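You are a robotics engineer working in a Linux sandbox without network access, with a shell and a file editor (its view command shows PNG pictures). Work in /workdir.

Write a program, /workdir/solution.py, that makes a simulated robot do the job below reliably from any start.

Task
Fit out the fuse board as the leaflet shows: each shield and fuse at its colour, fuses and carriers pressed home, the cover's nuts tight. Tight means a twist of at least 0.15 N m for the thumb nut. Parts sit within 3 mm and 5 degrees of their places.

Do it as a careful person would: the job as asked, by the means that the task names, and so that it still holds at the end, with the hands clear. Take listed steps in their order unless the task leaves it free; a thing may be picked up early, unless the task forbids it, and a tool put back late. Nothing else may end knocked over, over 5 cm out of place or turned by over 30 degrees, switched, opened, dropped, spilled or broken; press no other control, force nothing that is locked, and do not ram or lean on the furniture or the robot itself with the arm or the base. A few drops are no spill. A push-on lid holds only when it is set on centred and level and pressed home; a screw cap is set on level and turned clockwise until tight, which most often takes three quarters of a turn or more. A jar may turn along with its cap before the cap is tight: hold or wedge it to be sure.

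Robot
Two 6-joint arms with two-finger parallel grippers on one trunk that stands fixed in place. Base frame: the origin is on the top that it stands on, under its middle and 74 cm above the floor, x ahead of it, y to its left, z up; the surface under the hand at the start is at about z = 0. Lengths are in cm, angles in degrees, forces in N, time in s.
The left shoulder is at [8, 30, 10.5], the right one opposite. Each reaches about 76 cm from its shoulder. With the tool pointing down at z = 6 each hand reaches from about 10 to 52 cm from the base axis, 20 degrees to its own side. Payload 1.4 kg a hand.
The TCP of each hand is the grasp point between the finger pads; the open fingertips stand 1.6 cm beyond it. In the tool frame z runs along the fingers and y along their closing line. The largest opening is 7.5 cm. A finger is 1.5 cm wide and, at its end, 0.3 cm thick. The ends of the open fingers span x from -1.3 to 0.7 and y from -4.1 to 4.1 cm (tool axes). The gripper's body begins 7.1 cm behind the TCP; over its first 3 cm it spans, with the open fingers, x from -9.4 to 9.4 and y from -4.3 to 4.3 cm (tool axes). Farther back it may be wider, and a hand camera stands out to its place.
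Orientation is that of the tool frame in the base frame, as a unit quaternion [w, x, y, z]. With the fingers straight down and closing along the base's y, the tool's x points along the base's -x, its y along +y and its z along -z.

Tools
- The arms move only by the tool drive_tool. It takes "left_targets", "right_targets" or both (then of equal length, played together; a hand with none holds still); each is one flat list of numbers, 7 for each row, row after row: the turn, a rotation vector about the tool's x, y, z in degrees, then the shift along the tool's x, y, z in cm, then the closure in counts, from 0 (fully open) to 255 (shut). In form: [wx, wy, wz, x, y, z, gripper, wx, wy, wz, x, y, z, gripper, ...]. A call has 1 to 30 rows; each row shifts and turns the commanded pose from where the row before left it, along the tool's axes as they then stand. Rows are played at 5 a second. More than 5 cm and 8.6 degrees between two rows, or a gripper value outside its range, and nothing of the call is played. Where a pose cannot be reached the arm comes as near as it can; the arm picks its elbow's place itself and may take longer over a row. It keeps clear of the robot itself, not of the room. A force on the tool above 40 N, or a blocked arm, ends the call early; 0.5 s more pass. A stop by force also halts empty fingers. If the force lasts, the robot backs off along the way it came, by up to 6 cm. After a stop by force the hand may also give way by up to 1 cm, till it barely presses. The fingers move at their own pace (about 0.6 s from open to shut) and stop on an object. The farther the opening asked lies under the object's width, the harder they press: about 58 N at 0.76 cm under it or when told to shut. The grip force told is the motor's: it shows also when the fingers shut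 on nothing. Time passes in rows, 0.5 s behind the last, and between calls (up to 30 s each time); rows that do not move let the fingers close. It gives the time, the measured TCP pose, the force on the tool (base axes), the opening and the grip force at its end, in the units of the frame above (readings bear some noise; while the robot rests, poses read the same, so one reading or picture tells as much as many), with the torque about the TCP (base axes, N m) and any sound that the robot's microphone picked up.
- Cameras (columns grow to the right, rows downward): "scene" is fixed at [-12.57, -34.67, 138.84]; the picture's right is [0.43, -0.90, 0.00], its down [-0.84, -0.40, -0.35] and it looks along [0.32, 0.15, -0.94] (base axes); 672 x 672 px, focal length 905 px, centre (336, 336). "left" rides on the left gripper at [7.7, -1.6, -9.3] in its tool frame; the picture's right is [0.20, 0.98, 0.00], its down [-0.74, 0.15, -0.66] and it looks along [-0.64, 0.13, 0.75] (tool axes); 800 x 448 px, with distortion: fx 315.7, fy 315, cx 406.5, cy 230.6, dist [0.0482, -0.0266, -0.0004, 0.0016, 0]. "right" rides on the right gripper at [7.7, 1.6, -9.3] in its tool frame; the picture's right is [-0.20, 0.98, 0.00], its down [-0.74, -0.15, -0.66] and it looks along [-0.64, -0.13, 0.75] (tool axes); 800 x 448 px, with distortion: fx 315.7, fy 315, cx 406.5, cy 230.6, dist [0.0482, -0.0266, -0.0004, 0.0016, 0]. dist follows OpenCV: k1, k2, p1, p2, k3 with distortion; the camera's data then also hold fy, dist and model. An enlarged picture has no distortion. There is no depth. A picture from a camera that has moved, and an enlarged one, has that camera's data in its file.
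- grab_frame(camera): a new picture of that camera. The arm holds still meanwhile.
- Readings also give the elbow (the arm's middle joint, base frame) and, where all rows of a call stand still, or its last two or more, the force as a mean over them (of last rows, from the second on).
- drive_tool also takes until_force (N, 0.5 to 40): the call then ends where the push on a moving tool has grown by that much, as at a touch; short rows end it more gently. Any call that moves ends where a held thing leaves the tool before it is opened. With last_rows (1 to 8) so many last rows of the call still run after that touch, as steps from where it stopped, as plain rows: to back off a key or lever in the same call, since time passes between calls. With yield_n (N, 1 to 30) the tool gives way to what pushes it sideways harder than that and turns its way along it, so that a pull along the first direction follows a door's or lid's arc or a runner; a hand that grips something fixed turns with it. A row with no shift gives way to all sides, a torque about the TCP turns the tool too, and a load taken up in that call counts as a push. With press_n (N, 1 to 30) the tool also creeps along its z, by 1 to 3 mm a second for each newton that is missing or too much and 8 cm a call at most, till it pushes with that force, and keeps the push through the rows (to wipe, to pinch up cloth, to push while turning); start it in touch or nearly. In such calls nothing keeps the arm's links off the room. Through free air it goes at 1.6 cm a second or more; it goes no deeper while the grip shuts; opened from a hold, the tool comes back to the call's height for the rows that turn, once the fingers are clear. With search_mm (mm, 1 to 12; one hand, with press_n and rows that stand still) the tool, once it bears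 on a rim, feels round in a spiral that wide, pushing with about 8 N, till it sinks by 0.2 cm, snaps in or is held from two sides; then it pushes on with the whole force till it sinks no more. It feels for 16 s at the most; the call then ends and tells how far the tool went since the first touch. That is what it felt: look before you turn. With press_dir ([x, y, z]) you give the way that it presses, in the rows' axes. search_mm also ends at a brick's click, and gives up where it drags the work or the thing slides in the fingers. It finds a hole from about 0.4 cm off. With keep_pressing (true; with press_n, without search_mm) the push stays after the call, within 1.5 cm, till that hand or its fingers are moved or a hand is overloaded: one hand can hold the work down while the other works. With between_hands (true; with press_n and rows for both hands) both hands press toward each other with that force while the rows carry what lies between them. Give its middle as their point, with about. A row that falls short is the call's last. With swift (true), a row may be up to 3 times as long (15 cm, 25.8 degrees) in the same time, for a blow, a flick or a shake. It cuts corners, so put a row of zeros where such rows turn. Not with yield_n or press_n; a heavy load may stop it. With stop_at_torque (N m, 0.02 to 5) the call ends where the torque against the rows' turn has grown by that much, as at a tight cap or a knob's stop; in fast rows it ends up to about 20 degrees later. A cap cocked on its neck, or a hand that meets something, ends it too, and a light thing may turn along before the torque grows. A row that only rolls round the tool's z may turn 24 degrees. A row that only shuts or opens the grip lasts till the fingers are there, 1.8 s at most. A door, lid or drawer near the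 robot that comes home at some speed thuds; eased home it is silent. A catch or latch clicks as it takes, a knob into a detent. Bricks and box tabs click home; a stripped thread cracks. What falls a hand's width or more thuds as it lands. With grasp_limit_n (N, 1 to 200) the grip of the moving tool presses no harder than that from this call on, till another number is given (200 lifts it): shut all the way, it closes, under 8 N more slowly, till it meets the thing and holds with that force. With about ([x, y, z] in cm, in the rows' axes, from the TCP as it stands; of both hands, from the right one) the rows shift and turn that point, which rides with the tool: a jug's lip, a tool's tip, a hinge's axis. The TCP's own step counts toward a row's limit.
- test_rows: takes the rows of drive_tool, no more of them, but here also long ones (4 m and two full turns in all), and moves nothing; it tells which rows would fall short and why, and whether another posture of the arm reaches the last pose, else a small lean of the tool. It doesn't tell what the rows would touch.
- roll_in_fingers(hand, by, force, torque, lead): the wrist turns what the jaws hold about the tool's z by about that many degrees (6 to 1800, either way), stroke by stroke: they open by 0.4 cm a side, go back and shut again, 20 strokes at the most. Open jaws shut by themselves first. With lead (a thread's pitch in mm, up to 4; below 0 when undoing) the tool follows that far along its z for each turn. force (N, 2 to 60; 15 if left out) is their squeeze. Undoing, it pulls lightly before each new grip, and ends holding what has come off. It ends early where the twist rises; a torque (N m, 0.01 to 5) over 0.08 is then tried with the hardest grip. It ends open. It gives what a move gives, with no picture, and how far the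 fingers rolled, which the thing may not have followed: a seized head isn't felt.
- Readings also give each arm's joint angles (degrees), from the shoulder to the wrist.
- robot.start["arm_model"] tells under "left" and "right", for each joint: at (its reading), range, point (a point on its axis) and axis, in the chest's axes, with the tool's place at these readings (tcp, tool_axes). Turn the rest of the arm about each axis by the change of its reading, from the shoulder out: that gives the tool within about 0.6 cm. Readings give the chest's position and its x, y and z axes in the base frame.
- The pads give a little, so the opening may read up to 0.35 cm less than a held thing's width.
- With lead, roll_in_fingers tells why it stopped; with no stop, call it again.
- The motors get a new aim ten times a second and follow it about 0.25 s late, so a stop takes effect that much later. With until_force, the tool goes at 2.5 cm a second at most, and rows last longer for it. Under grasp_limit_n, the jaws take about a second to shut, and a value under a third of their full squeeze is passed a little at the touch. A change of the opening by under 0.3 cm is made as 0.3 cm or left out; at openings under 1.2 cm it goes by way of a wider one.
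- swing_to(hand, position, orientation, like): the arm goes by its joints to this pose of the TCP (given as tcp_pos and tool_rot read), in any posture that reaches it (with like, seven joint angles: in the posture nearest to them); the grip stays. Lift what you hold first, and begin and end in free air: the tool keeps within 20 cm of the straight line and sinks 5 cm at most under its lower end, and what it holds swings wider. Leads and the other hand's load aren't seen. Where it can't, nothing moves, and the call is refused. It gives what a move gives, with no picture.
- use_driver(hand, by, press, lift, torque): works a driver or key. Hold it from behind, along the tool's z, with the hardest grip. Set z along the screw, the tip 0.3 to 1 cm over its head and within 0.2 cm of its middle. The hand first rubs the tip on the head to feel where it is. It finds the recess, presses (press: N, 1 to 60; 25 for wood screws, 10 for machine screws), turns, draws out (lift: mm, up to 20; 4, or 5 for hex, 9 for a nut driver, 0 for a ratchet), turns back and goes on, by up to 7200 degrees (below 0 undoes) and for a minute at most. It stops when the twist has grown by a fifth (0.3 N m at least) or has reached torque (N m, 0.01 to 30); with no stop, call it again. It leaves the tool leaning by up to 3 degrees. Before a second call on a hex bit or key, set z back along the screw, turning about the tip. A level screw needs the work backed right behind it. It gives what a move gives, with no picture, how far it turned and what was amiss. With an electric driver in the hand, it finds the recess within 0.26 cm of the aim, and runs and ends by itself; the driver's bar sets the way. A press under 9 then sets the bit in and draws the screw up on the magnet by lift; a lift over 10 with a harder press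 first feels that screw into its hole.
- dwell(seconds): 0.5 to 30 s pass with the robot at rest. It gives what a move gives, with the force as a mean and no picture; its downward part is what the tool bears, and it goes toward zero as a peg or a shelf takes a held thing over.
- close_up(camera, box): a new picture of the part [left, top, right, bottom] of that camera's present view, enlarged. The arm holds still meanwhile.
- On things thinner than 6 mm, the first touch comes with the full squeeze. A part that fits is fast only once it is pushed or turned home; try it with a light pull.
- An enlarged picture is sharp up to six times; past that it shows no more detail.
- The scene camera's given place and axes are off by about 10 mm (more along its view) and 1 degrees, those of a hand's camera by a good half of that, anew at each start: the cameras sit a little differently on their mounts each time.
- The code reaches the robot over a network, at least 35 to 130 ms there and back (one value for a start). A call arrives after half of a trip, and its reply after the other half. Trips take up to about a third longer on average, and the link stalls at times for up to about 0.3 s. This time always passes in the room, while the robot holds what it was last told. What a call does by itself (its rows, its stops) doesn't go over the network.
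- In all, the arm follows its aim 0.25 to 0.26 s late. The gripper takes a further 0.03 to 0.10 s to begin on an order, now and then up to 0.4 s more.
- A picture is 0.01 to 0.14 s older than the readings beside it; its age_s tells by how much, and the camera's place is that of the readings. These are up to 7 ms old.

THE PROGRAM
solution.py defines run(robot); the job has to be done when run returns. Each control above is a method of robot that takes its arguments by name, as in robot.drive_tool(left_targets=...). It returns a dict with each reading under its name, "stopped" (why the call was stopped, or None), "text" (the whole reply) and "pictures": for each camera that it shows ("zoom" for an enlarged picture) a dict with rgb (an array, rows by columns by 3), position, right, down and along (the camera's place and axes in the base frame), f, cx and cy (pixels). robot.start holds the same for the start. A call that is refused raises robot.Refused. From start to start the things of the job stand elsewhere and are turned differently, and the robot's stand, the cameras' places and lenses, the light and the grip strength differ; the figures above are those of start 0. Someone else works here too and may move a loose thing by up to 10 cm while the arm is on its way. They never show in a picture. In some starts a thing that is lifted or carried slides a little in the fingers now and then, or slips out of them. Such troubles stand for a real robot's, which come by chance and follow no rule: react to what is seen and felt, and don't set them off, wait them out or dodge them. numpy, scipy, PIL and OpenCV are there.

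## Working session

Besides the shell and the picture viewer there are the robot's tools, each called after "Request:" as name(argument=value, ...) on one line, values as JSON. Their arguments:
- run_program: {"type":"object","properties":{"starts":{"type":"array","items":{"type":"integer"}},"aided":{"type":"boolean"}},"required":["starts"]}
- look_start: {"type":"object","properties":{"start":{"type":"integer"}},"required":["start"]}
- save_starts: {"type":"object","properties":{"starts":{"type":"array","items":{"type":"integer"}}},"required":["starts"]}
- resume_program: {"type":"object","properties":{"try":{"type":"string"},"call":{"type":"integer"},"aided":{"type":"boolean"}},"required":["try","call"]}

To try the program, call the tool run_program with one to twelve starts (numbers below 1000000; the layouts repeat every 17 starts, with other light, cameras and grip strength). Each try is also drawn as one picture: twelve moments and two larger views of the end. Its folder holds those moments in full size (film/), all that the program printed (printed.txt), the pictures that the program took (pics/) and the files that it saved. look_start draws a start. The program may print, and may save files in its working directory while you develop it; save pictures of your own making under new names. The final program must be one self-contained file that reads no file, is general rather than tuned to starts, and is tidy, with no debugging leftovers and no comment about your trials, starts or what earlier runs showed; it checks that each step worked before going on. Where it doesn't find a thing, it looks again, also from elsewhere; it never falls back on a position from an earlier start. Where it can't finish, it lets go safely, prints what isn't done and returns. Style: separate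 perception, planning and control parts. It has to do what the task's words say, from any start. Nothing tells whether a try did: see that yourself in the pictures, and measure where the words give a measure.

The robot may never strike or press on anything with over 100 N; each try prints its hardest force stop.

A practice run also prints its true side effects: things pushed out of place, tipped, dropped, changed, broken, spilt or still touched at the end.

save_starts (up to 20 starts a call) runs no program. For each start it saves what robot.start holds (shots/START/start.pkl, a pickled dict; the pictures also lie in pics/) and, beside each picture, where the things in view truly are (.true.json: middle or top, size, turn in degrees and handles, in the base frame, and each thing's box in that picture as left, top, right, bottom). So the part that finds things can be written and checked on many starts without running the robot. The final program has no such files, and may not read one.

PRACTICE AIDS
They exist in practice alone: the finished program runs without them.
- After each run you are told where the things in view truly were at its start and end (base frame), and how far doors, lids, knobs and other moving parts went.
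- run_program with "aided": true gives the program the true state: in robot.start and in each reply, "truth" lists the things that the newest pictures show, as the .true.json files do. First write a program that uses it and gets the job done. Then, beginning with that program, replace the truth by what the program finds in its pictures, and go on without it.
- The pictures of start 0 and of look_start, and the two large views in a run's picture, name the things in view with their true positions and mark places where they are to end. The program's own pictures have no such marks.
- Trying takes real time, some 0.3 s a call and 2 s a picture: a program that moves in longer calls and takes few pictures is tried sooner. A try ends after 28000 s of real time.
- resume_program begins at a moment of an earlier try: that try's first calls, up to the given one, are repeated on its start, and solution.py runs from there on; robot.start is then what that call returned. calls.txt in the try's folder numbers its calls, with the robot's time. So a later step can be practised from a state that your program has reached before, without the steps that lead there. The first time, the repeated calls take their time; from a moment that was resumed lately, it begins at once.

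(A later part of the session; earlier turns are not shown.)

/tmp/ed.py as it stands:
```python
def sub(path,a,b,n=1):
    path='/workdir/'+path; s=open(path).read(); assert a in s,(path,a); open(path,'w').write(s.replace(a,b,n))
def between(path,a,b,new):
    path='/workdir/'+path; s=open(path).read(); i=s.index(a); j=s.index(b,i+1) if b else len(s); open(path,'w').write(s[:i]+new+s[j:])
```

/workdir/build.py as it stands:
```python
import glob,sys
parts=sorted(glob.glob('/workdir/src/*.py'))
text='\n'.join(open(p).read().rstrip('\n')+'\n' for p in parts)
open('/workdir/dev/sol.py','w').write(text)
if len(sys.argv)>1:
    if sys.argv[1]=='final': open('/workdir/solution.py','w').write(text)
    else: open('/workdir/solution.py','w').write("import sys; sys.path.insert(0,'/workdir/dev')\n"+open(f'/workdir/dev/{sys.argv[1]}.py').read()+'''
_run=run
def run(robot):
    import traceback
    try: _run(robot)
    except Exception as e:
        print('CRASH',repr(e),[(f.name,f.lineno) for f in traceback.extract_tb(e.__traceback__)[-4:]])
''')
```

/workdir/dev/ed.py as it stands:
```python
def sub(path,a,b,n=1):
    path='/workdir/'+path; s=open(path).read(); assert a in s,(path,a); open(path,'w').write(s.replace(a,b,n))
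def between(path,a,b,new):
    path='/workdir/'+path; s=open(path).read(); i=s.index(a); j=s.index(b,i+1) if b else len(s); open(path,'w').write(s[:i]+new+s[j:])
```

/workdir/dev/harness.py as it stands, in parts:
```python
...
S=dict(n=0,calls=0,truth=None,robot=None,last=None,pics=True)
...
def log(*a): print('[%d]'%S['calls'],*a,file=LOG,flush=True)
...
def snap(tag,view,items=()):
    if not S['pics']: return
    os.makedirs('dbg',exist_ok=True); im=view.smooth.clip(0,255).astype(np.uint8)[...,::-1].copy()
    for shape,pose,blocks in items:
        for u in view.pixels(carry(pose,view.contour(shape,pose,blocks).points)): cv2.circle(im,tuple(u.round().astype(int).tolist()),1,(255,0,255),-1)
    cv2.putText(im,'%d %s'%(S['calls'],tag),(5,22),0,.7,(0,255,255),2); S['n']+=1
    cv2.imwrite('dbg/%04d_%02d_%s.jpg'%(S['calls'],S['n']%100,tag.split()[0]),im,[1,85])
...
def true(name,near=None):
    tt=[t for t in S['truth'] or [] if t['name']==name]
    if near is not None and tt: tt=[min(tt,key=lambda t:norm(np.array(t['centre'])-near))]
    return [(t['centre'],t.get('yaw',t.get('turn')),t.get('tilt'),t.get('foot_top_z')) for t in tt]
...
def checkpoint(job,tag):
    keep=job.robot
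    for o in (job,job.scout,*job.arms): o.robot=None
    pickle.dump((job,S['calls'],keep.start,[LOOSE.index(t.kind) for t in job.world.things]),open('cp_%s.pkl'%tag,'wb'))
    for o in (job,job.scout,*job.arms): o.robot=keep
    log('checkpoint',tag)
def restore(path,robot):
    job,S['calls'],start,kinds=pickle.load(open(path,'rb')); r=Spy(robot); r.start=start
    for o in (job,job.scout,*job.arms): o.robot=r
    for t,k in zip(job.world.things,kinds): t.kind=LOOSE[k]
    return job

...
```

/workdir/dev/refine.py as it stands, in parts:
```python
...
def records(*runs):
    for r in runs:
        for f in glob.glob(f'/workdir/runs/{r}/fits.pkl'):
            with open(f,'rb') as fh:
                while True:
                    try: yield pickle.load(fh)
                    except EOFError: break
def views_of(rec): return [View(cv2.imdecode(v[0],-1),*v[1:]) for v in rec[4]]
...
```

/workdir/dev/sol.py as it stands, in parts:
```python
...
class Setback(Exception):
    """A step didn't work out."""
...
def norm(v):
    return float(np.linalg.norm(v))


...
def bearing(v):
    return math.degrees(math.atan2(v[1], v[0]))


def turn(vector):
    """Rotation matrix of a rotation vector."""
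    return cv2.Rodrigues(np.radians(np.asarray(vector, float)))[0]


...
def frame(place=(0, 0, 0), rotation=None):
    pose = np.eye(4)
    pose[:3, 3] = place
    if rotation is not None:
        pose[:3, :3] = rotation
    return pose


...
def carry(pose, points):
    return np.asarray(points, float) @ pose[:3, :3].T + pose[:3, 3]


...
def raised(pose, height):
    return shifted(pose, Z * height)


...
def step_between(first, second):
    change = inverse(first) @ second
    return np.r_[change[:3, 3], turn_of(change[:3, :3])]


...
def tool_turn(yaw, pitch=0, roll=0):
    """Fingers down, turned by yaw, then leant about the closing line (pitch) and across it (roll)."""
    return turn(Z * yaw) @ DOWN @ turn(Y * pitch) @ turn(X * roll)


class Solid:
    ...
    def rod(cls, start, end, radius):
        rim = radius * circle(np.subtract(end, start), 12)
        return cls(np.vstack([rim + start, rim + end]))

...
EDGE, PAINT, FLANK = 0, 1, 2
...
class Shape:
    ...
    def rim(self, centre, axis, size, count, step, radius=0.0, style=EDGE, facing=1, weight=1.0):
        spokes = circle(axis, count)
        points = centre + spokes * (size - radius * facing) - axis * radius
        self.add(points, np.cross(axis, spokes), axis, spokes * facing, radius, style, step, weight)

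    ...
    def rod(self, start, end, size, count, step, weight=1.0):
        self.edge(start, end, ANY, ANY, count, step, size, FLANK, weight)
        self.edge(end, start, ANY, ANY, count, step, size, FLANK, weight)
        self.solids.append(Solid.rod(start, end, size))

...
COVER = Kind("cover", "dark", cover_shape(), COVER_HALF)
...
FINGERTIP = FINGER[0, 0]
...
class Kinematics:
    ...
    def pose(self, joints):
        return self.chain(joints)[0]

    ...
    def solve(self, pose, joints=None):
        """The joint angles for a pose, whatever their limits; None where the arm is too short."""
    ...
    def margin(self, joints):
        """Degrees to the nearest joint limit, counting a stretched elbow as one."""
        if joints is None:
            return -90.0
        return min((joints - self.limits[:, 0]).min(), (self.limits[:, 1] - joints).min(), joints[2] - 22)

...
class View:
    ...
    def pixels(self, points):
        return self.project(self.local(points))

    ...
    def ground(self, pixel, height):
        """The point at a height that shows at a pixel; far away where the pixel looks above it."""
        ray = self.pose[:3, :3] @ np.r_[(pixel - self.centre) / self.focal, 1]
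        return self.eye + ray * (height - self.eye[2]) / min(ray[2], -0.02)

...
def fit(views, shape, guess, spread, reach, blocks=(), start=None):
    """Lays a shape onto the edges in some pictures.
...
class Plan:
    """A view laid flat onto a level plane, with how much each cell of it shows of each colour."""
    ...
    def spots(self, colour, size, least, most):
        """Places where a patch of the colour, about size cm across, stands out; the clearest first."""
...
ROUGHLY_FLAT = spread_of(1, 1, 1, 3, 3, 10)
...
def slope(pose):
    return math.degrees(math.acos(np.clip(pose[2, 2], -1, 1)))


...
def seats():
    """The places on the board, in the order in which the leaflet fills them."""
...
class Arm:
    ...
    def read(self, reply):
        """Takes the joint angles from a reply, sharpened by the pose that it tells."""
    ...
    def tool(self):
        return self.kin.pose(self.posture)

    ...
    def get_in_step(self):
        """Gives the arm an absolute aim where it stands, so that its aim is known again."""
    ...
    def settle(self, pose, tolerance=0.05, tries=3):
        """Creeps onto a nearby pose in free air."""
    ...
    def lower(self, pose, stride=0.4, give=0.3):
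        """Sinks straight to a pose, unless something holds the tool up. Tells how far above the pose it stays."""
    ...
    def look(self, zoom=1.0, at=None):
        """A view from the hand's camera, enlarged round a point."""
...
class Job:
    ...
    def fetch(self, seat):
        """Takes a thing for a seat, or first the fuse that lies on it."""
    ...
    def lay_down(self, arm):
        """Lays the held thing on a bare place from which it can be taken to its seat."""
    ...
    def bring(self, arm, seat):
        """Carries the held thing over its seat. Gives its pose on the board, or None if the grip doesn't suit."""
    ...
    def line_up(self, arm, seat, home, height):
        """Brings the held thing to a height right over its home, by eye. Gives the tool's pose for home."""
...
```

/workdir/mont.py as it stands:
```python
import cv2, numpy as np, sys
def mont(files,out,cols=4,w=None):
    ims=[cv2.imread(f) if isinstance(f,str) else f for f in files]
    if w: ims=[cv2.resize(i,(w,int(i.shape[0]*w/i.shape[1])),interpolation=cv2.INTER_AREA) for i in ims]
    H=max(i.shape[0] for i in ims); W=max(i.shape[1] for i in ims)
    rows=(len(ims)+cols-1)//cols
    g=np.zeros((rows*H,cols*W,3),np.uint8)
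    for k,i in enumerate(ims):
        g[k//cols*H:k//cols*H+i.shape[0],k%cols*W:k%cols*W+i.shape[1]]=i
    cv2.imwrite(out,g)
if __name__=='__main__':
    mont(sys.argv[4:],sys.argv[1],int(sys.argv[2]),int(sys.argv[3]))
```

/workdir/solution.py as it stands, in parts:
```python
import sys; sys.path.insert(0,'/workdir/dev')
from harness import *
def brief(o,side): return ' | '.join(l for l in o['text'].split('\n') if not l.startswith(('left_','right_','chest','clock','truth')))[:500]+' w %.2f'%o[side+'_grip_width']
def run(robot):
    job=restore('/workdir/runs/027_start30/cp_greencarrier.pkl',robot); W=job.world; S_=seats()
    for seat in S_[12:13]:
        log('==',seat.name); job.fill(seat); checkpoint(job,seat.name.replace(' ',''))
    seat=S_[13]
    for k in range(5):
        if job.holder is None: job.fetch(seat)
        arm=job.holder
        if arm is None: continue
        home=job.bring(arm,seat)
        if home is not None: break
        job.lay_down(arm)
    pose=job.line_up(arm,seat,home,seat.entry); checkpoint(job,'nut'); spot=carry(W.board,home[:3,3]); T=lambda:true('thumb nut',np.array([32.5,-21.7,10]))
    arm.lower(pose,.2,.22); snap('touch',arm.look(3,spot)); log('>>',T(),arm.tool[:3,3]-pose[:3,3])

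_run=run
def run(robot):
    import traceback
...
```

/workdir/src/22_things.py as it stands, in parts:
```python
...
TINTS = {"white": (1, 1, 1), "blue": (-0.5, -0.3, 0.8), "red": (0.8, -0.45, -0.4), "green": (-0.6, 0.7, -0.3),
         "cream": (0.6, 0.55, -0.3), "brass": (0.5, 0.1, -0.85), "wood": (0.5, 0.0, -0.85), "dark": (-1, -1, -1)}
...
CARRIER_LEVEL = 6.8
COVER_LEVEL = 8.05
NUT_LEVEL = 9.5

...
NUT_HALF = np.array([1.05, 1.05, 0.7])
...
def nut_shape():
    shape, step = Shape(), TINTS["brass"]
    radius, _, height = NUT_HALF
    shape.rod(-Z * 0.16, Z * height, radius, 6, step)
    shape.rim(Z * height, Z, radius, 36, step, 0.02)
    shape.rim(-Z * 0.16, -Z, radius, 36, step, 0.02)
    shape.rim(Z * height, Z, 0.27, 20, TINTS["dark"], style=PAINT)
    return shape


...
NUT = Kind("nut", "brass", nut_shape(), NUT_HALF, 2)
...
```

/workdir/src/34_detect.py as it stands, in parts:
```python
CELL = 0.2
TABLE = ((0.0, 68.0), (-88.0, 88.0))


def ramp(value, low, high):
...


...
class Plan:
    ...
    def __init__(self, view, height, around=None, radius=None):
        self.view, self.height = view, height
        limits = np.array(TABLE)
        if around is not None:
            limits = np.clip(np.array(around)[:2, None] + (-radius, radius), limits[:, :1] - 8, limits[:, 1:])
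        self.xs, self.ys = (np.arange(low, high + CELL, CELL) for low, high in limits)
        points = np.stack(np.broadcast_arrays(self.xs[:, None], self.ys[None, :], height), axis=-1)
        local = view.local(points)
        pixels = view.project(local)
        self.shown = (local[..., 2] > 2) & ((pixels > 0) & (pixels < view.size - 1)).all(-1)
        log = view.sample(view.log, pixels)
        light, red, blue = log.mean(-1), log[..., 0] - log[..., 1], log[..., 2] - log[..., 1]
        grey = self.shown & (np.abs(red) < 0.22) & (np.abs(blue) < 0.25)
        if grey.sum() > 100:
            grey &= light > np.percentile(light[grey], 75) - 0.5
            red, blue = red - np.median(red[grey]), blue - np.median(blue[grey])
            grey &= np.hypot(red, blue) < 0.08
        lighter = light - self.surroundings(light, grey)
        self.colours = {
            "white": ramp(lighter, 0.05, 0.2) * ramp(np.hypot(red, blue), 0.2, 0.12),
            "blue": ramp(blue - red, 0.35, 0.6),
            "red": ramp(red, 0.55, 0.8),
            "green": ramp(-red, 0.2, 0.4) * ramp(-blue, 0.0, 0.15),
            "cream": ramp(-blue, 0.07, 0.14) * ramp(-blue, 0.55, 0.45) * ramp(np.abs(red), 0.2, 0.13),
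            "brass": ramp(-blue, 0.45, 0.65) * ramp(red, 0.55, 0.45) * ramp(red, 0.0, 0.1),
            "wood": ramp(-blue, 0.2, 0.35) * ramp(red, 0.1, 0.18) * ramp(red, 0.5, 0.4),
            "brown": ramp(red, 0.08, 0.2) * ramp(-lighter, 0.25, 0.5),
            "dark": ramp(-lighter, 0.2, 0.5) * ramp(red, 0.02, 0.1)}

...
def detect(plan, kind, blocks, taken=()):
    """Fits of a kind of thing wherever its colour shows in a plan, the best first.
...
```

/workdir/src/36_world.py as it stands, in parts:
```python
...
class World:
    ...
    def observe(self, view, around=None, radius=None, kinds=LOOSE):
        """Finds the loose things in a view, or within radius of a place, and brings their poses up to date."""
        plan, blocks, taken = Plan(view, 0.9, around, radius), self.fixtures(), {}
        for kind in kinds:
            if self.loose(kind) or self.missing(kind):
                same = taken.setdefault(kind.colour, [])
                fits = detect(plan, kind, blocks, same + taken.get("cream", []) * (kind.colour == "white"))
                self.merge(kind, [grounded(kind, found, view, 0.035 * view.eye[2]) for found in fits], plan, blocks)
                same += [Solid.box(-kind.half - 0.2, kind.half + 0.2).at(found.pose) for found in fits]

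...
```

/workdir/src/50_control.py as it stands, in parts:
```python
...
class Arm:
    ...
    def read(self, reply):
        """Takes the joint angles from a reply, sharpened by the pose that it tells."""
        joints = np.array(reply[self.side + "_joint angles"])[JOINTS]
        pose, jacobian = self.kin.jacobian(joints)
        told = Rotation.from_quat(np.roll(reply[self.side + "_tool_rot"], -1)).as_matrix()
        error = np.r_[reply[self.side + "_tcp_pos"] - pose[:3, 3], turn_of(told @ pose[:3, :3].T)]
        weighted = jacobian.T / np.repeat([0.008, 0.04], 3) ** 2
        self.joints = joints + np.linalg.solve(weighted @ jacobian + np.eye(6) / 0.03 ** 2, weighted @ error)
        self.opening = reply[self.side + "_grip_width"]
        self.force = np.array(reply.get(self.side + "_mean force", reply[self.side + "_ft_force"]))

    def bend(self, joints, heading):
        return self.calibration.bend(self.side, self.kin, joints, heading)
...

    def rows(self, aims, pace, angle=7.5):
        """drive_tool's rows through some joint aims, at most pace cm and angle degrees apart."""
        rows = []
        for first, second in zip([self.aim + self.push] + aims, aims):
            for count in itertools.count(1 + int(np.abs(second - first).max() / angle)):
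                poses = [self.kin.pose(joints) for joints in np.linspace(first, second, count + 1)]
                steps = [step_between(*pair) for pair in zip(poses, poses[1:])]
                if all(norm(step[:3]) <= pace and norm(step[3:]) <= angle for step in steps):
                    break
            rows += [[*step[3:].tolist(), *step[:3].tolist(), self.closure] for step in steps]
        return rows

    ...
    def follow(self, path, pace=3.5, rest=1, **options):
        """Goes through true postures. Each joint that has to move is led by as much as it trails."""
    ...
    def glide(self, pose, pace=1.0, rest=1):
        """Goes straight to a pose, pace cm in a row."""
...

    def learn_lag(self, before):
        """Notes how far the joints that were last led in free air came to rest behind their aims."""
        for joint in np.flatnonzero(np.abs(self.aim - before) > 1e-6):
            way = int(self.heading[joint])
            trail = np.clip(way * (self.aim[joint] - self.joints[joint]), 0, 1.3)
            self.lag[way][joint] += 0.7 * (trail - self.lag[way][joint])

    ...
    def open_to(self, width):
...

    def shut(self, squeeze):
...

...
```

```bash
cd /workdir && python3 - <<'E'
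import sys; sys.path.insert(0,'/workdir/dev')
from ed import *
sub('src/22_things.py','''    radius, _, height = NUT_HALF
    shape.rod(-Z * 0.16, Z * height, radius, 6, step)
    shape.rim(Z * height, Z, radius, 36, step, 0.02)
    shape.rim(-Z * 0.16, -Z, radius, 36, step, 0.02)
    shape.rim(Z * height, Z, 0.27, 20, TINTS["dark"], style=PAINT)''','''    knurls, top, underside = 1.16, Z * NUT_HALF[2], -Z * 0.25
    shape.rod(underside, top, knurls, 6, step)
    shape.rim(top, Z, knurls, 36, step, 0.02)
    shape.rim(underside, -Z, knurls, 36, step, 0.02)
    shape.rim(top, Z, 0.3, 20, TINTS["dark"], style=PAINT)''')
sub('src/22_things.py','COVER_LEVEL = 8.05\nNUT_LEVEL = 9.5','COVER_LEVEL = 8.3\nNUT_LEVEL = 9.85')
E
python3 build.py; cd dev && python3 - <<'E'
from refine import *
for r in records('028_start30'):
    if r[3]=='nut':
        v=views_of(r)[0]; p=r[5].pose[:3,3]; g=v.ground(v.pixels(p),.7)
        f=fit([v],NUT.shape,frame(g),ROUGHLY_FLAT,.12); 
        pl=Plan(v,.9,g,7); 
        i,j=np.argmin(abs(pl.xs-g[0])),np.argmin(abs(pl.ys-g[1]))
        print(r[1],f.pose[:3,3],'%.2f %.1f'%(f.score,slope(f.pose)),pl.colours['brass'][i-6:i+7,j-6:j+7].mean(),pl.spots('brass',2.2,.0,2))
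        u=v.pixels(g+Z*.7).astype(int); print([v.smooth[u[1],u[0]+d].round() for d in (-60,-35,35,60,200)])
E
```

```text
940 [17.82 13.87  0.61] 0.83 1.2 0.37233654 [[17.89 13.45  0.9 ]]
[array([235., 235., 166.], dtype=float32), array([236., 229., 148.], dtype=float32), array([229., 185.,  84.], dtype=float32), array([216., 167.,  68.], dtype=float32), array([147., 146., 147.], dtype=float32)]
943 [17.68 13.83  0.71] 0.90 1.6 0.5813981 [[17.53 13.6   0.9 ]]
[array([254., 242., 149.], dtype=float32), array([252., 211., 103.], dtype=float32), array([185., 140.,  56.], dtype=float32), array([166., 124.,  49.], dtype=float32), array([146., 147., 147.], dtype=float32)]
945 [17.73 13.82  0.73] 0.90 1.4 0.6239123 [[17.55 13.62  0.9 ]]
[array([245., 225., 129.], dtype=float32), array([237., 191.,  87.], dtype=float32), array([172., 130.,  52.], dtype=float32), array([160., 120.,  48.], dtype=float32), array([51., 50., 51.], dtype=float32)]
947 [17.68 13.82  0.72] 0.96 1.4 0.6991495 [[17.51 13.81  0.9 ]]
[array([242., 197.,  91.], dtype=float32), array([219., 168.,  69.], dtype=float32), array([166., 124.,  50.], dtype=float32), array([159., 119.,  47.], dtype=float32), array([142., 144., 145.], dtype=float32)]
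949 [17.7  13.85  0.8 ] 0.94 1.6 0.6661321 [[17.68 13.86  0.9 ]]
[array([230., 201., 107.], dtype=float32), array([216., 169.,  71.], dtype=float32), array([161., 122.,  49.], dtype=float32), array([155., 117.,  46.], dtype=float32), array([46., 46., 47.], dtype=float32)]
```

```bash
cd /workdir && python3 - <<'E'
import sys; sys.path.insert(0,'/workdir/dev')
from ed import *
sub('src/34_detect.py','"brass": ramp(-blue, 0.45, 0.65) * ramp(red, 0.55, 0.45) * ramp(red, 0.0, 0.1),','"brass": ramp(-blue, 0.25, 0.55) * ramp(red, 0.55, 0.45) * ramp(red, -0.15, -0.05),')
sub('src/36_world.py','''fits = detect(plan, kind, blocks, same + taken.get("cream", []) * (kind.colour == "white"))''','''alike = [body for colour in ALIKE.get(kind.colour, ()) for body in taken.get(colour, [])]
                fits = detect(plan, kind, blocks, same + alike)''')
sub('src/34_detect.py','TABLE = ((0.0, 68.0), (-88.0, 88.0))\n','TABLE = ((0.0, 68.0), (-88.0, 88.0))\nALIKE = {"white": ["cream"], "brass": ["cream", "wood"]}\n')
E
cat > dev/e_8.py <<'E'
from harness import *
def brief(o,side): return ' | '.join(l for l in o['text'].split('\n') if not l.startswith(('left_','right_','chest','clock','truth')))[:500]+' w %.2f'%o[side+'_grip_width']
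def run(robot):
    job=restore('/workdir/runs/028_start30/cp_cover.pkl',robot); W=job.world; S_=seats()
    for t in W.things:
        if t.kind is COVER: t.home[2,3]=8.3
        if t.kind is NUT: t.pose[2,3]=.7
    seat=S_[13]
    for k in range(5):
        if job.holder is None: job.fetch(seat)
        arm=job.holder
        if arm is None: continue
        home=job.bring(arm,seat)
        if home is not None: break
        job.lay_down(arm)
    pose=job.line_up(arm,seat,home,seat.entry); checkpoint(job,'nut'); spot=carry(W.board,home[:3,3]); T=lambda:true('thumb nut',np.array([32.5,-21.7,10]))
    arm.lower(pose,.2,.22); snap('touch',arm.look(3,spot)); log('>>',T(),arm.tool[:3,3]-pose[:3,3]); checkpoint(job,'touch')
    for k in range(3):
        o=job.robot.roll_in_fingers(hand=arm.side,by=360,lead=0.8,torque=0.2,force=15); arm.read(o); log(brief(o,arm.side))
        snap('roll',arm.look(3,spot)); log('>>',T(),arm.tool[:3,3]-pose[:3,3],arm.joints)
E
python3 build.py e_8; cd dev; python3 t_world.py 2>&1 | tail -20 | cut -c1-200
```

```text
0 B0.87 L0.97 21s
3 B0.84 L0.97 23s
4 B0.87 L0.97 13s
1 B0.72 L0.95 MISS carrier x2 MISS red shield x1 MISS nut x1 FALSE white fuse 0.68 16s
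2 B0.82 L0.97 MISS carrier x1 MISS nut x1 11s
5 B0.88 L0.97 21s
6 B0.89 L0.97 MISS carrier x1 MISS nut x1 17s
9 B0.69 L0.95 MISS cover x1 MISS carrier x4 FALSE blue fuse 0.62 17s
7 B0.86 L0.97 weak carrier 0.20 22s
10 B0.81 L0.96 MISS cover x1 MISS carrier x4 16s
11 B0.91 L0.97 MISS rest x1 MISS carrier x2 MISS white shield x1 MISS blue shield x1 MISS red shield x1 MISS green shield x1 MISS nut x2 MISS red fuse x1 FALSE green fuse 0.75 8s
8 B0.88 L0.97 weak cover 0.20 18s
15 B0.93 L0.96 MISS carrier x1 MISS green shield x1 MISS nut x2 MISS white fuse x1 FALSE blue fuse 0.61 MISS red fuse x1 MISS green fuse x1 12s
12 B0.90 L0.97 MISS carrier x1 23s
16 B0.85 L0.97 MISS carrier x1 17s
13 B0.83 L0.97 FALSE carrier 0.68 MISS nut x1 18s
14 B0.85 L0.97 FALSE blue fuse 0.71 17s
```

Request:
resume_program(try="028_start30", call=934, aided=true)

```text
start 30: the program ran to its end; ended at 1101 s after 57 calls; force stops 0; side effects: fuse nut is still touched; picture: runs/029_start30/film.png
truly, at the start (base frame, cm): white fuse shield middle [34.3, -2.3, 0.5], turned 114.0 degrees; blue fuse shield middle [38.8, -13.6, 0.5], turned -92.0 degrees; red fuse shield middle [44.2, 5.6, 0.5], turned -83.0 degrees; green fuse shield middle [43.0, -3.3, 0.5], turned 97.0 degrees; fuse cover middle [34.9, -62.8, 2.6], turned -91.0 degrees; white cartridge fuse middle [41.7, -8.2, 0.3], turned 40.0 degrees; blue cartridge fuse middle [11.5, -7.9, 0.5], turned 126.0 degrees; red cartridge fuse middle [21.2, 8.4, 0.6], turned 73.0 degrees; green cartridge fuse middle [31.4, -8.0, 0.8], turned -23.0 degrees; fuse carrier middle [12.4, -43.4, 1.6], turned -162.0 degrees; fuse carrier middle [17.8, -54.8, 1.6], turned -13.0 degrees; fuse carrier middle [24.3,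 -58.7, 1.6], turned -12.0 degrees; fuse carrier middle [26.5, -73.0, 1.6], turned 113.0 degrees; thumb nut middle [33.1, 22.3, 0.7], turned 140.0 degrees; thumb nut middle [18.4, 13.0, 0.7], turned 28.0 degrees; fuse board leaflet middle [58.6, -38.3, 13.3], turned -107.0 degrees
truly, at the end (base frame, cm): white fuse shield middle [32.5, -24.9, 4.7], turned -91.0 degrees; blue fuse shield middle [32.4, -28.3, 4.7], turned 90.0 degrees; fuse cover middle [32.5, -30.1, 8.3], turned -90.0 degrees; fuse carrier middle [32.5, -35.1, 6.8], turned 90.0 degrees; fuse carrier middle [32.5, -24.9, 6.8], turned 90.0 degrees; fuse carrier middle [32.5, -28.3, 6.8], turned -90.0 degrees; fuse carrier middle [32.5, -31.7, 6.8], turned 90.0 degrees; thumb nut middle [33.1, 22.3, 0.7], turned 140.0 degrees; thumb nut middle [32.5, -21.7, 10.2], turned 157.0 degrees; fuse rest middle [17.0, -7.1, 1.2], turned -121.0 degrees; fuse board leaflet middle [58.6, -38.3, 13.3], turned -107.0 degrees; large burner cap middle [21.5, 83.0, 0.6], turned -90.0 degrees; small flame ring middle [30.5, 82.5, 0.6], turned -90.0 degrees; large burner base middle [39.5, 82.5, 1.2], turned -90.0 degrees
```

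```bash
cd /workdir && grep -v "board r" runs/029_start30/log.txt | cut -c1-420; python3 mont.py v/a.jpg 3 600 $(ls runs/029_start30/dbg/* | tail -6)
```

```text
[935]    choose nut [17.56 12.68  0.7 ] right cost 0.4 open 3.7 skew 0 lean 0 direct
[939]    observe 0.0s nut [18.0, 13.7, 0.7] 0.96
[940]    thing r 0.96 [17.99 13.68  0.66] slope 0.6 yaw 1.9 
[942]    thing r 0.94 [17.95 13.66  0.8 ] slope 0.9 yaw 2.6 
[948]    held r 0.66 [18.02 13.52  2.49] slope 2.3 yaw 2.5 grip [-0.17  0.15  1.54  0.7  -1.99 19.87] w 2.04
[954]    held r 0.53 [ 32.15 -20.98  12.25] slope 2.4 yaw 71.1 grip [ 0.18  0.    1.53  2.07  0.15 19.86] w 2.04
[960]    held r 0.49 [ 32.23 -20.85  12.11] slope 1.7 yaw 70.8 grip [ 0.16  0.03  1.53  2.86 -0.57 19.88] w 2.04
[965]    held r 0.53 [ 32.56 -20.95  11.77] slope 2.2 yaw 71.2 grip [ 0.17  0.05  1.53  3.42 -0.44 19.9 ] w 2.04
[971]    held r 0.53 [ 32.32 -20.95  12.02] slope 2.3 yaw 70.7 grip [ 0.17  0.03  1.53  3.09 -0.39 19.9 ] w 2.04
[973] checkpoint nut
[984]    lower 0.24 z 11.66 F [3.1 0.6 2.9]
[985] >> [([32.5, -21.7, 10.3], 95.0, 0, [9.6, 11.0])] [0.   0.04 0.24]
[985] checkpoint touch
[986] fingers rolled: 360.0 | strokes: 4 w 7.50
[987] >> [([32.5, -21.7, 10.2], 98.0, 0, [9.5, 10.9])] [-0.   -0.06 -0.71] [ 24.41   8.39  99.6   70.29  94.39 -30.89]
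[988]    .. roll_in_fingers sound: None stopped: the jaws are shut, and hold nothing [0.2, 0.4, -0.5] [0.8, 1.6, 3.4]
[988] fingers rolled: 0.0 | strokes: 0 | stopped: the jaws are shut, and hold nothing w 0.00
[989] >> [([32.5, -21.7, 10.2], 157.0, 0, [9.5, 10.9])] [ 0.89  1.19 -0.67] [ 24.71   8.5   98.92  67.83  92.35 -30.38]
[990]    .. roll_in_fingers sound: None stopped: the jaws are shut, and hold nothing [0.3, 0.4, -0.4] [-0.9, 2.1, -0.3]
[990] fingers rolled: 0.0 | strokes: 0 | stopped: the jaws are shut, and hold nothing w 0.00
[991] >> [([32.5, -21.7, 10.2], 157.0, 0, [9.5, 10.9])] [ 0.86  1.15 -0.66] [ 24.7    8.56  98.83  68.04  92.4  -30.38]
```

View /workdir/v/a.jpg

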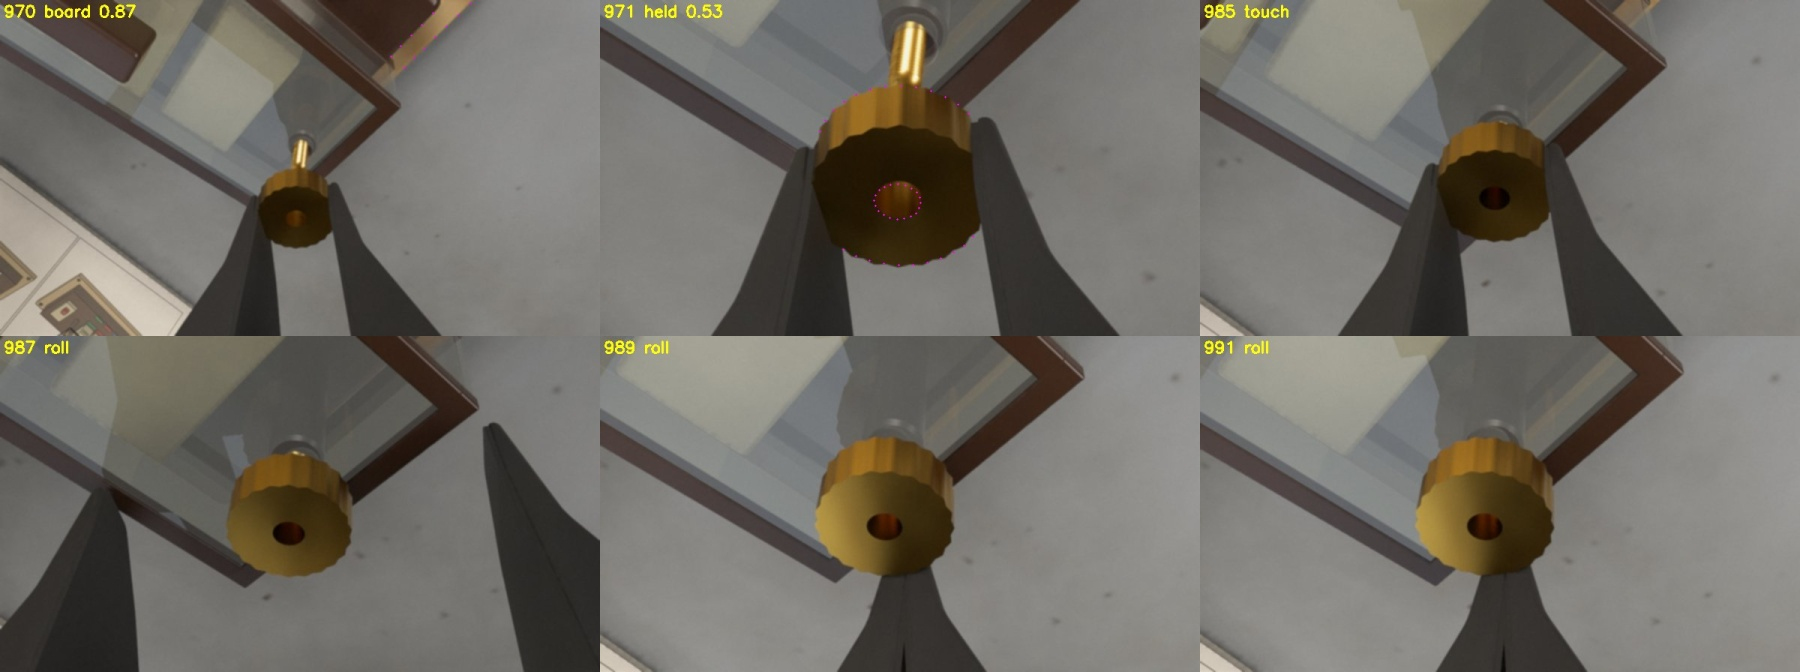

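```bash
cd /workdir && python3 - <<'E'
import sys; sys.path.insert(0,'/workdir/dev')
from ed import *
sub('src/50_control.py','''        self.force = np.array(reply.get(self.side + "_mean force", reply[self.side + "_ft_force"]))
''','''        self.force = np.array(reply.get(self.side + "_mean force", reply[self.side + "_ft_force"]))
        self.twist = reply[self.side + "_wrist_torque"][2]
''')
sub('src/50_control.py','''    def learn_lag(self''','''    def sweep(self, poses):
        """Goes through poses that lie close together."""
        path = [self.posture]
        for pose in poses:
            path.append(self.kin.solve(pose, path[-1]))
            if path[-1] is None:
                raise Setback("the %s arm can't reach along an arc" % self.side)
        self.follow(path[1:])

    def learn_lag(self''')
sub('src/50_control.py','def rows(self, aims, pace, angle=7.5)','def rows(self, aims, pace, angle=8.0)')
E
cat > dev/e_8.py <<'E'
from harness import *
def run(robot):
    job=restore('/workdir/runs/029_start30/cp_touch.pkl',robot); W=job.world; S_=seats(); arm=job.holder
    T=lambda:true('thumb nut',np.array([32.5,-21.7,10]))
    axis=(arm.tool@arm.hold)[:3,3]; yaw0=bearing(arm.tool[:3,1])-90; log(axis,yaw0,arm.joints)
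    def at(yaw,z=9.75-.2): 
        R=tool_turn(yaw); return frame(np.r_[axis[:2],z+FINGERTIP]+R[:,0]*.2,R)
    ok=[y for y in range(-180,181,5) if arm.kin.margin(arm.kin.solve(at(y)))>6]; log(ok[0],ok[-1],len(ok))
    lo=max(ok[0],yaw0-60); hi=min(ok[-1],lo+120)
    start=arm.tool
    arm.sweep([frame(axis)@frame(rotation=turn(-Z*a))@frame(-axis)@start for a in np.linspace(0,yaw0-lo,9)[1:]])
    now=lo; arm.held=None; force=8; tight=0
    for k in range(30):
        arm.open_to(3.2); arm.sweep([at(y) for y in np.linspace(now,hi,2+int((hi-now)/7))[1:]]); t0=arm.twist; miss=step_between(arm.tool,at(hi))
        arm.shut(force); w=arm.opening; ff=S['last']['right_finger_force']; m2=step_between(arm.tool,at(hi))
        now=lo if tight<1 else hi-28
        arm.sweep([at(y) for y in np.linspace(hi,now,1+int((hi-now)/7))[1:]]); tw=arm.twist; lag=arm.aim-arm.joints
        log(k,'F',force,ff,'w',w,'tw %.2f -> %.2f'%(t0,tw),'lag6 %.2f'%lag[5],arm.force,'miss',miss[:3],m2[:3],step_between(arm.tool,at(now))[[0,1,2,5]])
        if abs(lag[5])>.8 or tight or k%3==0:
            snap('roll',arm.look(3,axis)); log('>>',T())
        if abs(lag[5])>.8 or tight:
            if not tight: checkpoint(job,'snug')
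            tight+=1; force=[8,8,12,16,20,26,34,44,58,200,200][tight]
            if tight==10: break
    arm.open_to(5); arm.glide(raised(arm.tool,2))
E
python3 build.py e_8
```

```text
(no output)
```

Request:
resume_program(try="029_start30", call=985, aided=true)

```text
start 30: the program ran to its end; ended at 1228 s after 92 calls; force stops 0; side effects: none; picture: runs/030_start30/film.png
truly, at the start (base frame, cm): white fuse shield middle [34.3, -2.3, 0.5], turned 114.0 degrees; blue fuse shield middle [38.8, -13.6, 0.5], turned -92.0 degrees; red fuse shield middle [44.2, 5.6, 0.5], turned -83.0 degrees; green fuse shield middle [43.0, -3.3, 0.5], turned 97.0 degrees; fuse cover middle [34.9, -62.8, 2.6], turned -91.0 degrees; white cartridge fuse middle [41.7, -8.2, 0.3], turned 40.0 degrees; blue cartridge fuse middle [11.5, -7.9, 0.5], turned 126.0 degrees; red cartridge fuse middle [21.2, 8.4, 0.6], turned 73.0 degrees; green cartridge fuse middle [31.4, -8.0, 0.8], turned -23.0 degrees; fuse carrier middle [12.4, -43.4, 1.6], turned -162.0 degrees; fuse carrier middle [17.8, -54.8, 1.6], turned -13.0 degrees; fuse carrier middle [24.3, -58.7, 1.6], turned -12.0 degrees; fuse carrier middle [26.5, -73.0, 1.6], turned 113.0 degrees; thumb nut middle [33.1, 22.3, 0.7], turned 140.0 degrees; thumb nut middle [18.4, 13.0, 0.7], turned 28.0 degrees; fuse board leaflet middle [58.6, -38.3, 13.3], turned -107.0 degrees
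truly, at the end (base frame, cm): white fuse shield middle [32.5, -24.9, 4.7], turned -91.0 degrees; blue fuse shield middle [32.4, -28.3, 4.7], turned 90.0 degrees; red fuse shield middle [32.5, -31.6, 4.7], turned -90.0 degrees; fuse cover middle [32.4, -30.0, 8.3], turned -90.0 degrees; fuse carrier middle [32.5, -35.1, 6.8], turned 90.0 degrees; fuse carrier middle [32.5, -24.9, 6.8], turned 90.0 degrees; fuse carrier middle [32.5, -28.3, 6.8], turned -90.0 degrees; fuse carrier middle [32.5, -31.7, 6.8], turned 90.0 degrees; thumb nut middle [33.1, 22.3, 0.7], turned 140.0 degrees; thumb nut middle [32.5, -21.7, 10.0], turned 39.0 degrees; fuse rest middle [17.0, -7.1, 1.2], turned -121.0 degrees; fuse board leaflet middle [58.6, -38.3, 13.3], turned -107.0 degrees; large burner cap middle [21.5, 83.0, 0.6], turned -90.0 degrees; large burner base middle [39.5, 82.5, 1.2], turned -90.0 degrees
```

```bash
cd /workdir && cut -c1-220 runs/030_start30/log.txt; python3 mont.py v/a.jpg 3 600 $(ls runs/030_start30/dbg/* | sed -n '1p;2p;3p;5p;8p;$p')
```

```text
[985] [ 32.53 -20.88  10.13] 51.00493514403624 [ 23.97   9.38  96.32  73.44  93.9  -28.4 ]
[985] -100 135 48
[990] 0 F 8 5.1 w 2.24 tw 0.00 -> 0.04 lag6 0.42 [2.2 0.3 0.7] miss [ 0.16  0.01 -0.05] [ 0.18 -0.02 -0.05] [ 0.12  0.01 -0.03  0.34]
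[991] >> [([32.5, -21.7, 10.3], -85.0, 0, [9.6, 11.0])]
[995] 1 F 8 7.7 w 2.24 tw -0.04 -> 0.02 lag6 0.29 [ 2.6 -0.6  1. ] miss [0.16 0.07 0.03] [0.22 0.01 0.01] [0.14 0.02 0.01 0.15]
[999] 2 F 8 10.7 w 2.1 tw -0.02 -> 0.03 lag6 0.51 [ 1.3 -0.1  0.8] miss [0.06 0.16 0.11] [ 0.09 -0.01  0.09] [0.05 0.03 0.05 0.35]
[1003] 3 F 8 7.3 w 2.24 tw 0.00 -> 0.02 lag6 0.53 [1.7 1.  1.6] miss [0.13 0.19 0.  ] [ 0.07 -0.01 -0.01] [0.1  0.02 0.   0.34]
[1004] >> [([32.5, -21.7, 10.2], -84.0, 0, [9.5, 10.9])]
[1008] 4 F 8 8.4 w 2.24 tw -0.01 -> -0.01 lag6 0.46 [0.5 0.3 1.2] miss [0.04 0.29 0.09] [ 0.   -0.    0.07] [-0.01  0.04  0.07  0.28]
[1012] 5 F 8 11.2 w 2.13 tw -0.04 -> 0.06 lag6 0.74 [ 1.   1.5 -0.3] miss [-0.12  0.28  0.14] [-0.13 -0.02  0.02] [-0.13  0.03  0.02  0.65]
[1016] 6 F 8 7.7 w 2.24 tw -0.01 -> 0.06 lag6 0.56 [0.5 1.  0.7] miss [-0.1   0.33  0.14] [-0.08  0.01  0.04] [-0.08  0.02  0.02  0.39]
[1017] >> [([32.5, -21.7, 10.1], -83.0, 0, [9.4, 10.8])]
[1021] 7 F 8 7.0 w 2.24 tw -0.01 -> 0.06 lag6 0.66 [ 0.9 -0.2  0.5] miss [-0.17  0.27  0.1 ] [-0.14  0.02  0.07] [-0.    0.05  0.06  0.39]
[1025] 8 F 8 7.5 w 2.21 tw -0.01 -> 0.07 lag6 0.73 [0.8 0.9 0.9] miss [-0.13  0.34  0.15] [-0.15 -0.01  0.07] [-0.13  0.04  0.06  0.54]
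[1029] 9 F 8 5.1 w 2.27 tw -0.03 -> 0.00 lag6 0.94 [0.  2.  0.8] miss [-0.19  0.37  0.11] [-0.25  0.02  0.08] [-0.2   0.06  0.09  0.64]
[1030] >> [([32.5, -21.7, 10.0], -75.0, 0, [9.3, 10.7])]
[1030] checkpoint snug
[1034] 10 F 8 7.4 w 2.16 tw 0.02 -> 0.03 lag6 0.74 [-3.5 -0.2  0.8] miss [-0.16  0.29  0.11] [-0.19  0.02  0.12] [-0.13  0.04  0.09  0.35]
[1035] >> [([32.5, -21.7, 10.0], -98.0, 0, [9.3, 10.7])]
[1039] 11 F 12 13.1 w 2.24 tw -0.02 -> 0.04 lag6 0.93 [-2.7 -0.6  1.3] miss [-0.21  0.43  0.19] [-0.25  0.02  0.1 ] [-0.21  0.04  0.06  0.59]
[1040] >> [([32.5, -21.7, 10.0], -126.0, 0, [9.3, 10.7])]
[1044] 12 F 16 9.9 w 2.21 tw -0.04 -> 0.00 lag6 0.87 [-1.9 -1.   0.1] miss [-0.12  0.33  0.16] [-0.17  0.01  0.1 ] [-0.12  0.03  0.08  0.53]
[1045] >> [([32.5, -21.7, 10.0], -152.0, 0, [9.3, 10.7])]
[1049] 13 F 20 15.7 w 2.13 tw -0.02 -> 0.01 lag6 0.68 [-2.9 -0.8  0.5] miss [-0.25  0.43  0.17] [-0.24  0.03  0.16] [-0.23  0.02  0.13  0.27]
[1050] >> [([32.5, -21.7, 10.0], 177.0, 0, [9.3, 10.7])]
[1054] 14 F 26 22.6 w 2.21 tw -0.03 -> 0.01 lag6 0.87 [-1.3 -1.  -0.2] miss [-0.05  0.29  0.13] [-0.14  0.02  0.15] [-0.07  0.04  0.14  0.56]
[1055] >> [([32.5, -21.7, 10.0], 149.0, 0, [9.3, 10.7])]
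[1059] 15 F 34 33.9 w 2.1 tw -0.07 -> 0.03 lag6 0.79 [-2.2 -1.3 -0.4] miss [-0.16  0.32  0.14] [-0.16  0.01  0.14] [-0.15  0.    0.11  0.49]
[1060] >> [([32.5, -21.7, 10.0], 125.0, 0, [9.3, 10.7])]
[1064] 16 F 44 40.0 w 2.18 tw 0.00 -> 0.06 lag6 0.55 [-3.2 -1.5 -0.1] miss [-0.02  0.38  0.15] [-0.04  0.02  0.16] [-0.04  0.02  0.11  0.42]
[1065] >> [([32.5, -21.7, 10.0], 96.0, 0, [9.3, 10.7])]
[1069] 17 F 58 59.1 w 2.16 tw 0.02 -> 0.03 lag6 0.87 [-0.9 -0.7  0.9] miss [-0.08  0.26  0.15] [-0.1   0.01  0.15] [-0.05  0.03  0.13  0.7 ]
[1070] >> [([32.5, -21.7, 10.0], 69.0, 0, [9.3, 10.7])]
[1074] 18 F 200 58.9 w 2.07 tw -0.01 -> 0.05 lag6 0.56 [-1.4 -0.8  0. ] miss [0.03 0.34 0.15] [ 0.01 -0.    0.15] [-0.01  0.01  0.11  0.4 ]
[1075] >> [([32.5, -21.7, 10.0], 39.0, 0, [9.3, 10.7])]
```

View /workdir/v/a.jpg

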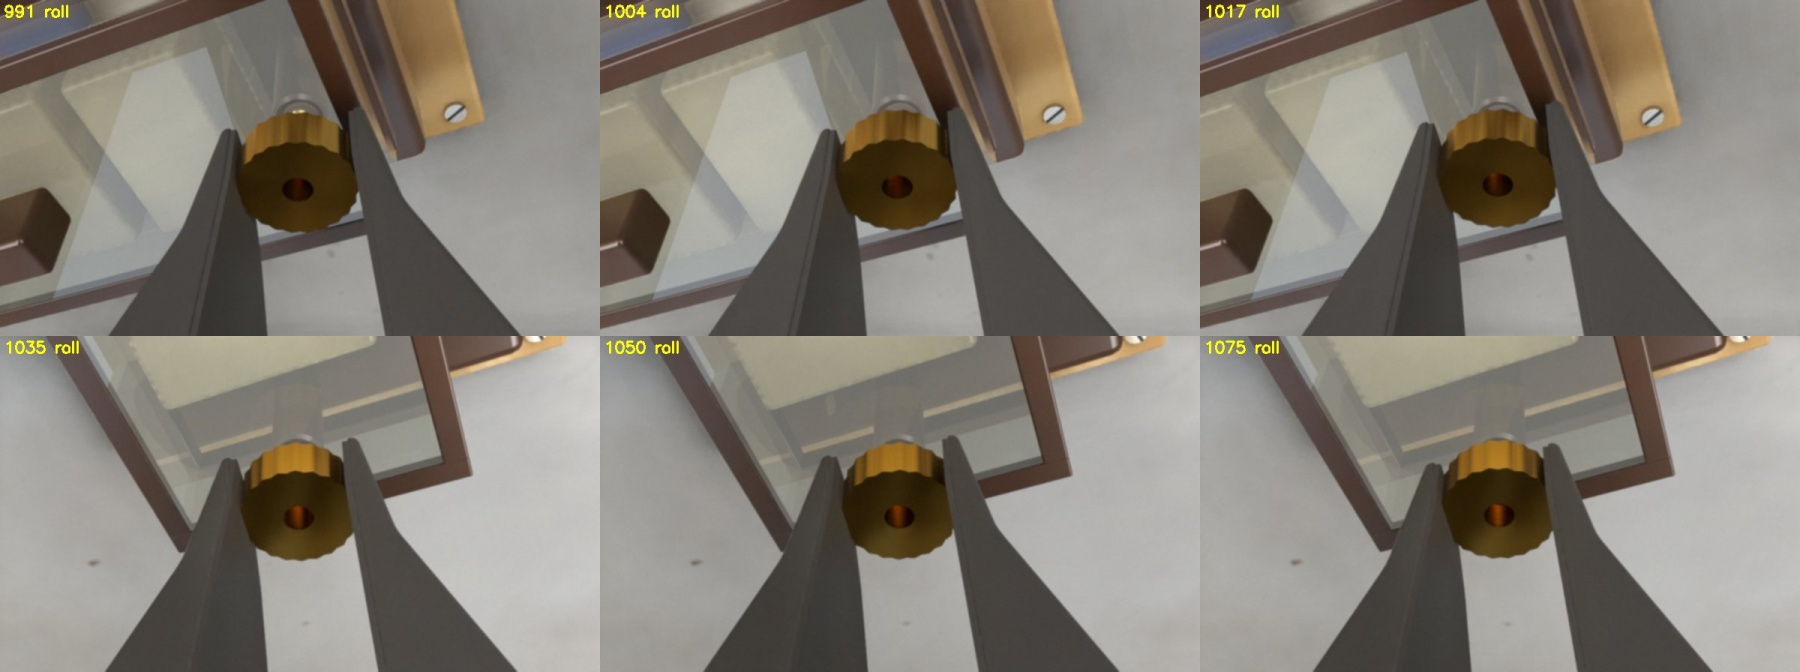

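```bash
cd /workdir && cat > dev/e_8.py <<'E'
from harness import *
def run(robot):
    job=restore('/workdir/runs/030_start30/cp_snug.pkl',robot); W=job.world; S_=seats(); arm=job.arms[1]
    T=lambda:true('thumb nut',np.array([32.5,-21.7,10]))
    axis=np.array([32.53,-20.88,10.13])
    def at(yaw,z=9.75-.2): 
        R=tool_turn(yaw); return frame(np.r_[axis[:2],z+FINGERTIP]+R[:,0]*.2,R)
    lo=-9; hi=111
    now=lo; force=8; tight=0
    for k in range(30):
        arm.open_to(3.2); arm.sweep([at(y) for y in np.linspace(now,hi,2+int((hi-now)/7))[1:]]); miss=step_between(arm.tool,at(hi))
        if norm(miss[:3])>.15: arm.get_in_step(); arm.settle(at(hi),.08,2)
        t0=arm.twist; m2=step_between(arm.tool,at(hi))
        arm.shut(force); w=arm.opening; ff=S['last']['right_finger_force']
        now=lo if tight<1 else hi-21
        arm.sweep([at(y) for y in np.linspace(hi,now,1+int((hi-now)/7))[1:]]); tw=arm.twist; lag=arm.aim-arm.joints
        log(k,'F',force,ff,'w',w,'tw %.2f -> %.2f'%(t0,tw),'lag6 %.2f'%lag[5],arm.force,'miss',miss[:3],m2[:3],step_between(arm.tool,at(now))[[0,1,2,5]])
        if tw>.11 or tight or k%2==0:
            snap('roll',arm.look(3,axis)); log('>>',T())
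        if tw>.11 or tight:
            if not tight: checkpoint(job,'snug')
            tight+=1; force=[8,8,12,16,20,26,34,44,58,200,200][tight]
            if tight==10: break
    arm.open_to(5); arm.glide(raised(arm.tool,2))
E
python3 build.py e_8
```

```text
(no output)
```

Request:
resume_program(try="030_start30", call=1030, aided=true)

```text
start 30: the program ran to its end; ended at 1385 s after 118 calls; force stops 0; side effects: none; picture: runs/031_start30/film.png
truly, at the start (base frame, cm): white fuse shield middle [34.3, -2.3, 0.5], turned 114.0 degrees; blue fuse shield middle [38.8, -13.6, 0.5], turned -92.0 degrees; red fuse shield middle [44.2, 5.6, 0.5], turned -83.0 degrees; green fuse shield middle [43.0, -3.3, 0.5], turned 97.0 degrees; fuse cover middle [34.9, -62.8, 2.6], turned -91.0 degrees; white cartridge fuse middle [41.7, -8.2, 0.3], turned 40.0 degrees; blue cartridge fuse middle [11.5, -7.9, 0.5], turned 126.0 degrees; red cartridge fuse middle [21.2, 8.4, 0.6], turned 73.0 degrees; green cartridge fuse middle [31.4, -8.0, 0.8], turned -23.0 degrees; fuse carrier middle [12.4, -43.4, 1.6], turned -162.0 degrees; fuse carrier middle [17.8, -54.8, 1.6], turned -13.0 degrees; fuse carrier middle [24.3, -58.7, 1.6], turned -12.0 degrees; fuse carrier middle [26.5, -73.0, 1.6], turned 113.0 degrees; thumb nut middle [33.1, 22.3, 0.7], turned 140.0 degrees; thumb nut middle [18.4, 13.0, 0.7], turned 28.0 degrees; fuse board leaflet middle [58.6, -38.3, 13.3], turned -107.0 degrees
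truly, at the end (base frame, cm): white fuse shield middle [32.5, -24.9, 4.7], turned -91.0 degrees; blue fuse shield middle [32.4, -28.3, 4.7], turned 90.0 degrees; fuse cover middle [32.4, -30.0, 8.3], turned -90.0 degrees; fuse carrier middle [32.5, -35.1, 6.8], turned 90.0 degrees; fuse carrier middle [32.5, -24.9, 6.8], turned 90.0 degrees; fuse carrier middle [32.5, -28.3, 6.8], turned -90.0 degrees; thumb nut middle [33.1, 22.3, 0.7], turned 140.0 degrees; thumb nut middle [32.5, -21.7, 9.8], turned 1.0 degrees; fuse rest middle [17.0, -7.1, 1.2], turned -121.0 degrees; fuse board leaflet middle [58.6, -38.3, 13.3], turned -107.0 degrees; large burner cap middle [21.5, 83.0, 0.6], turned -90.0 degrees; large burner base middle [39.5, 82.5, 1.2], turned -90.0 degrees
```

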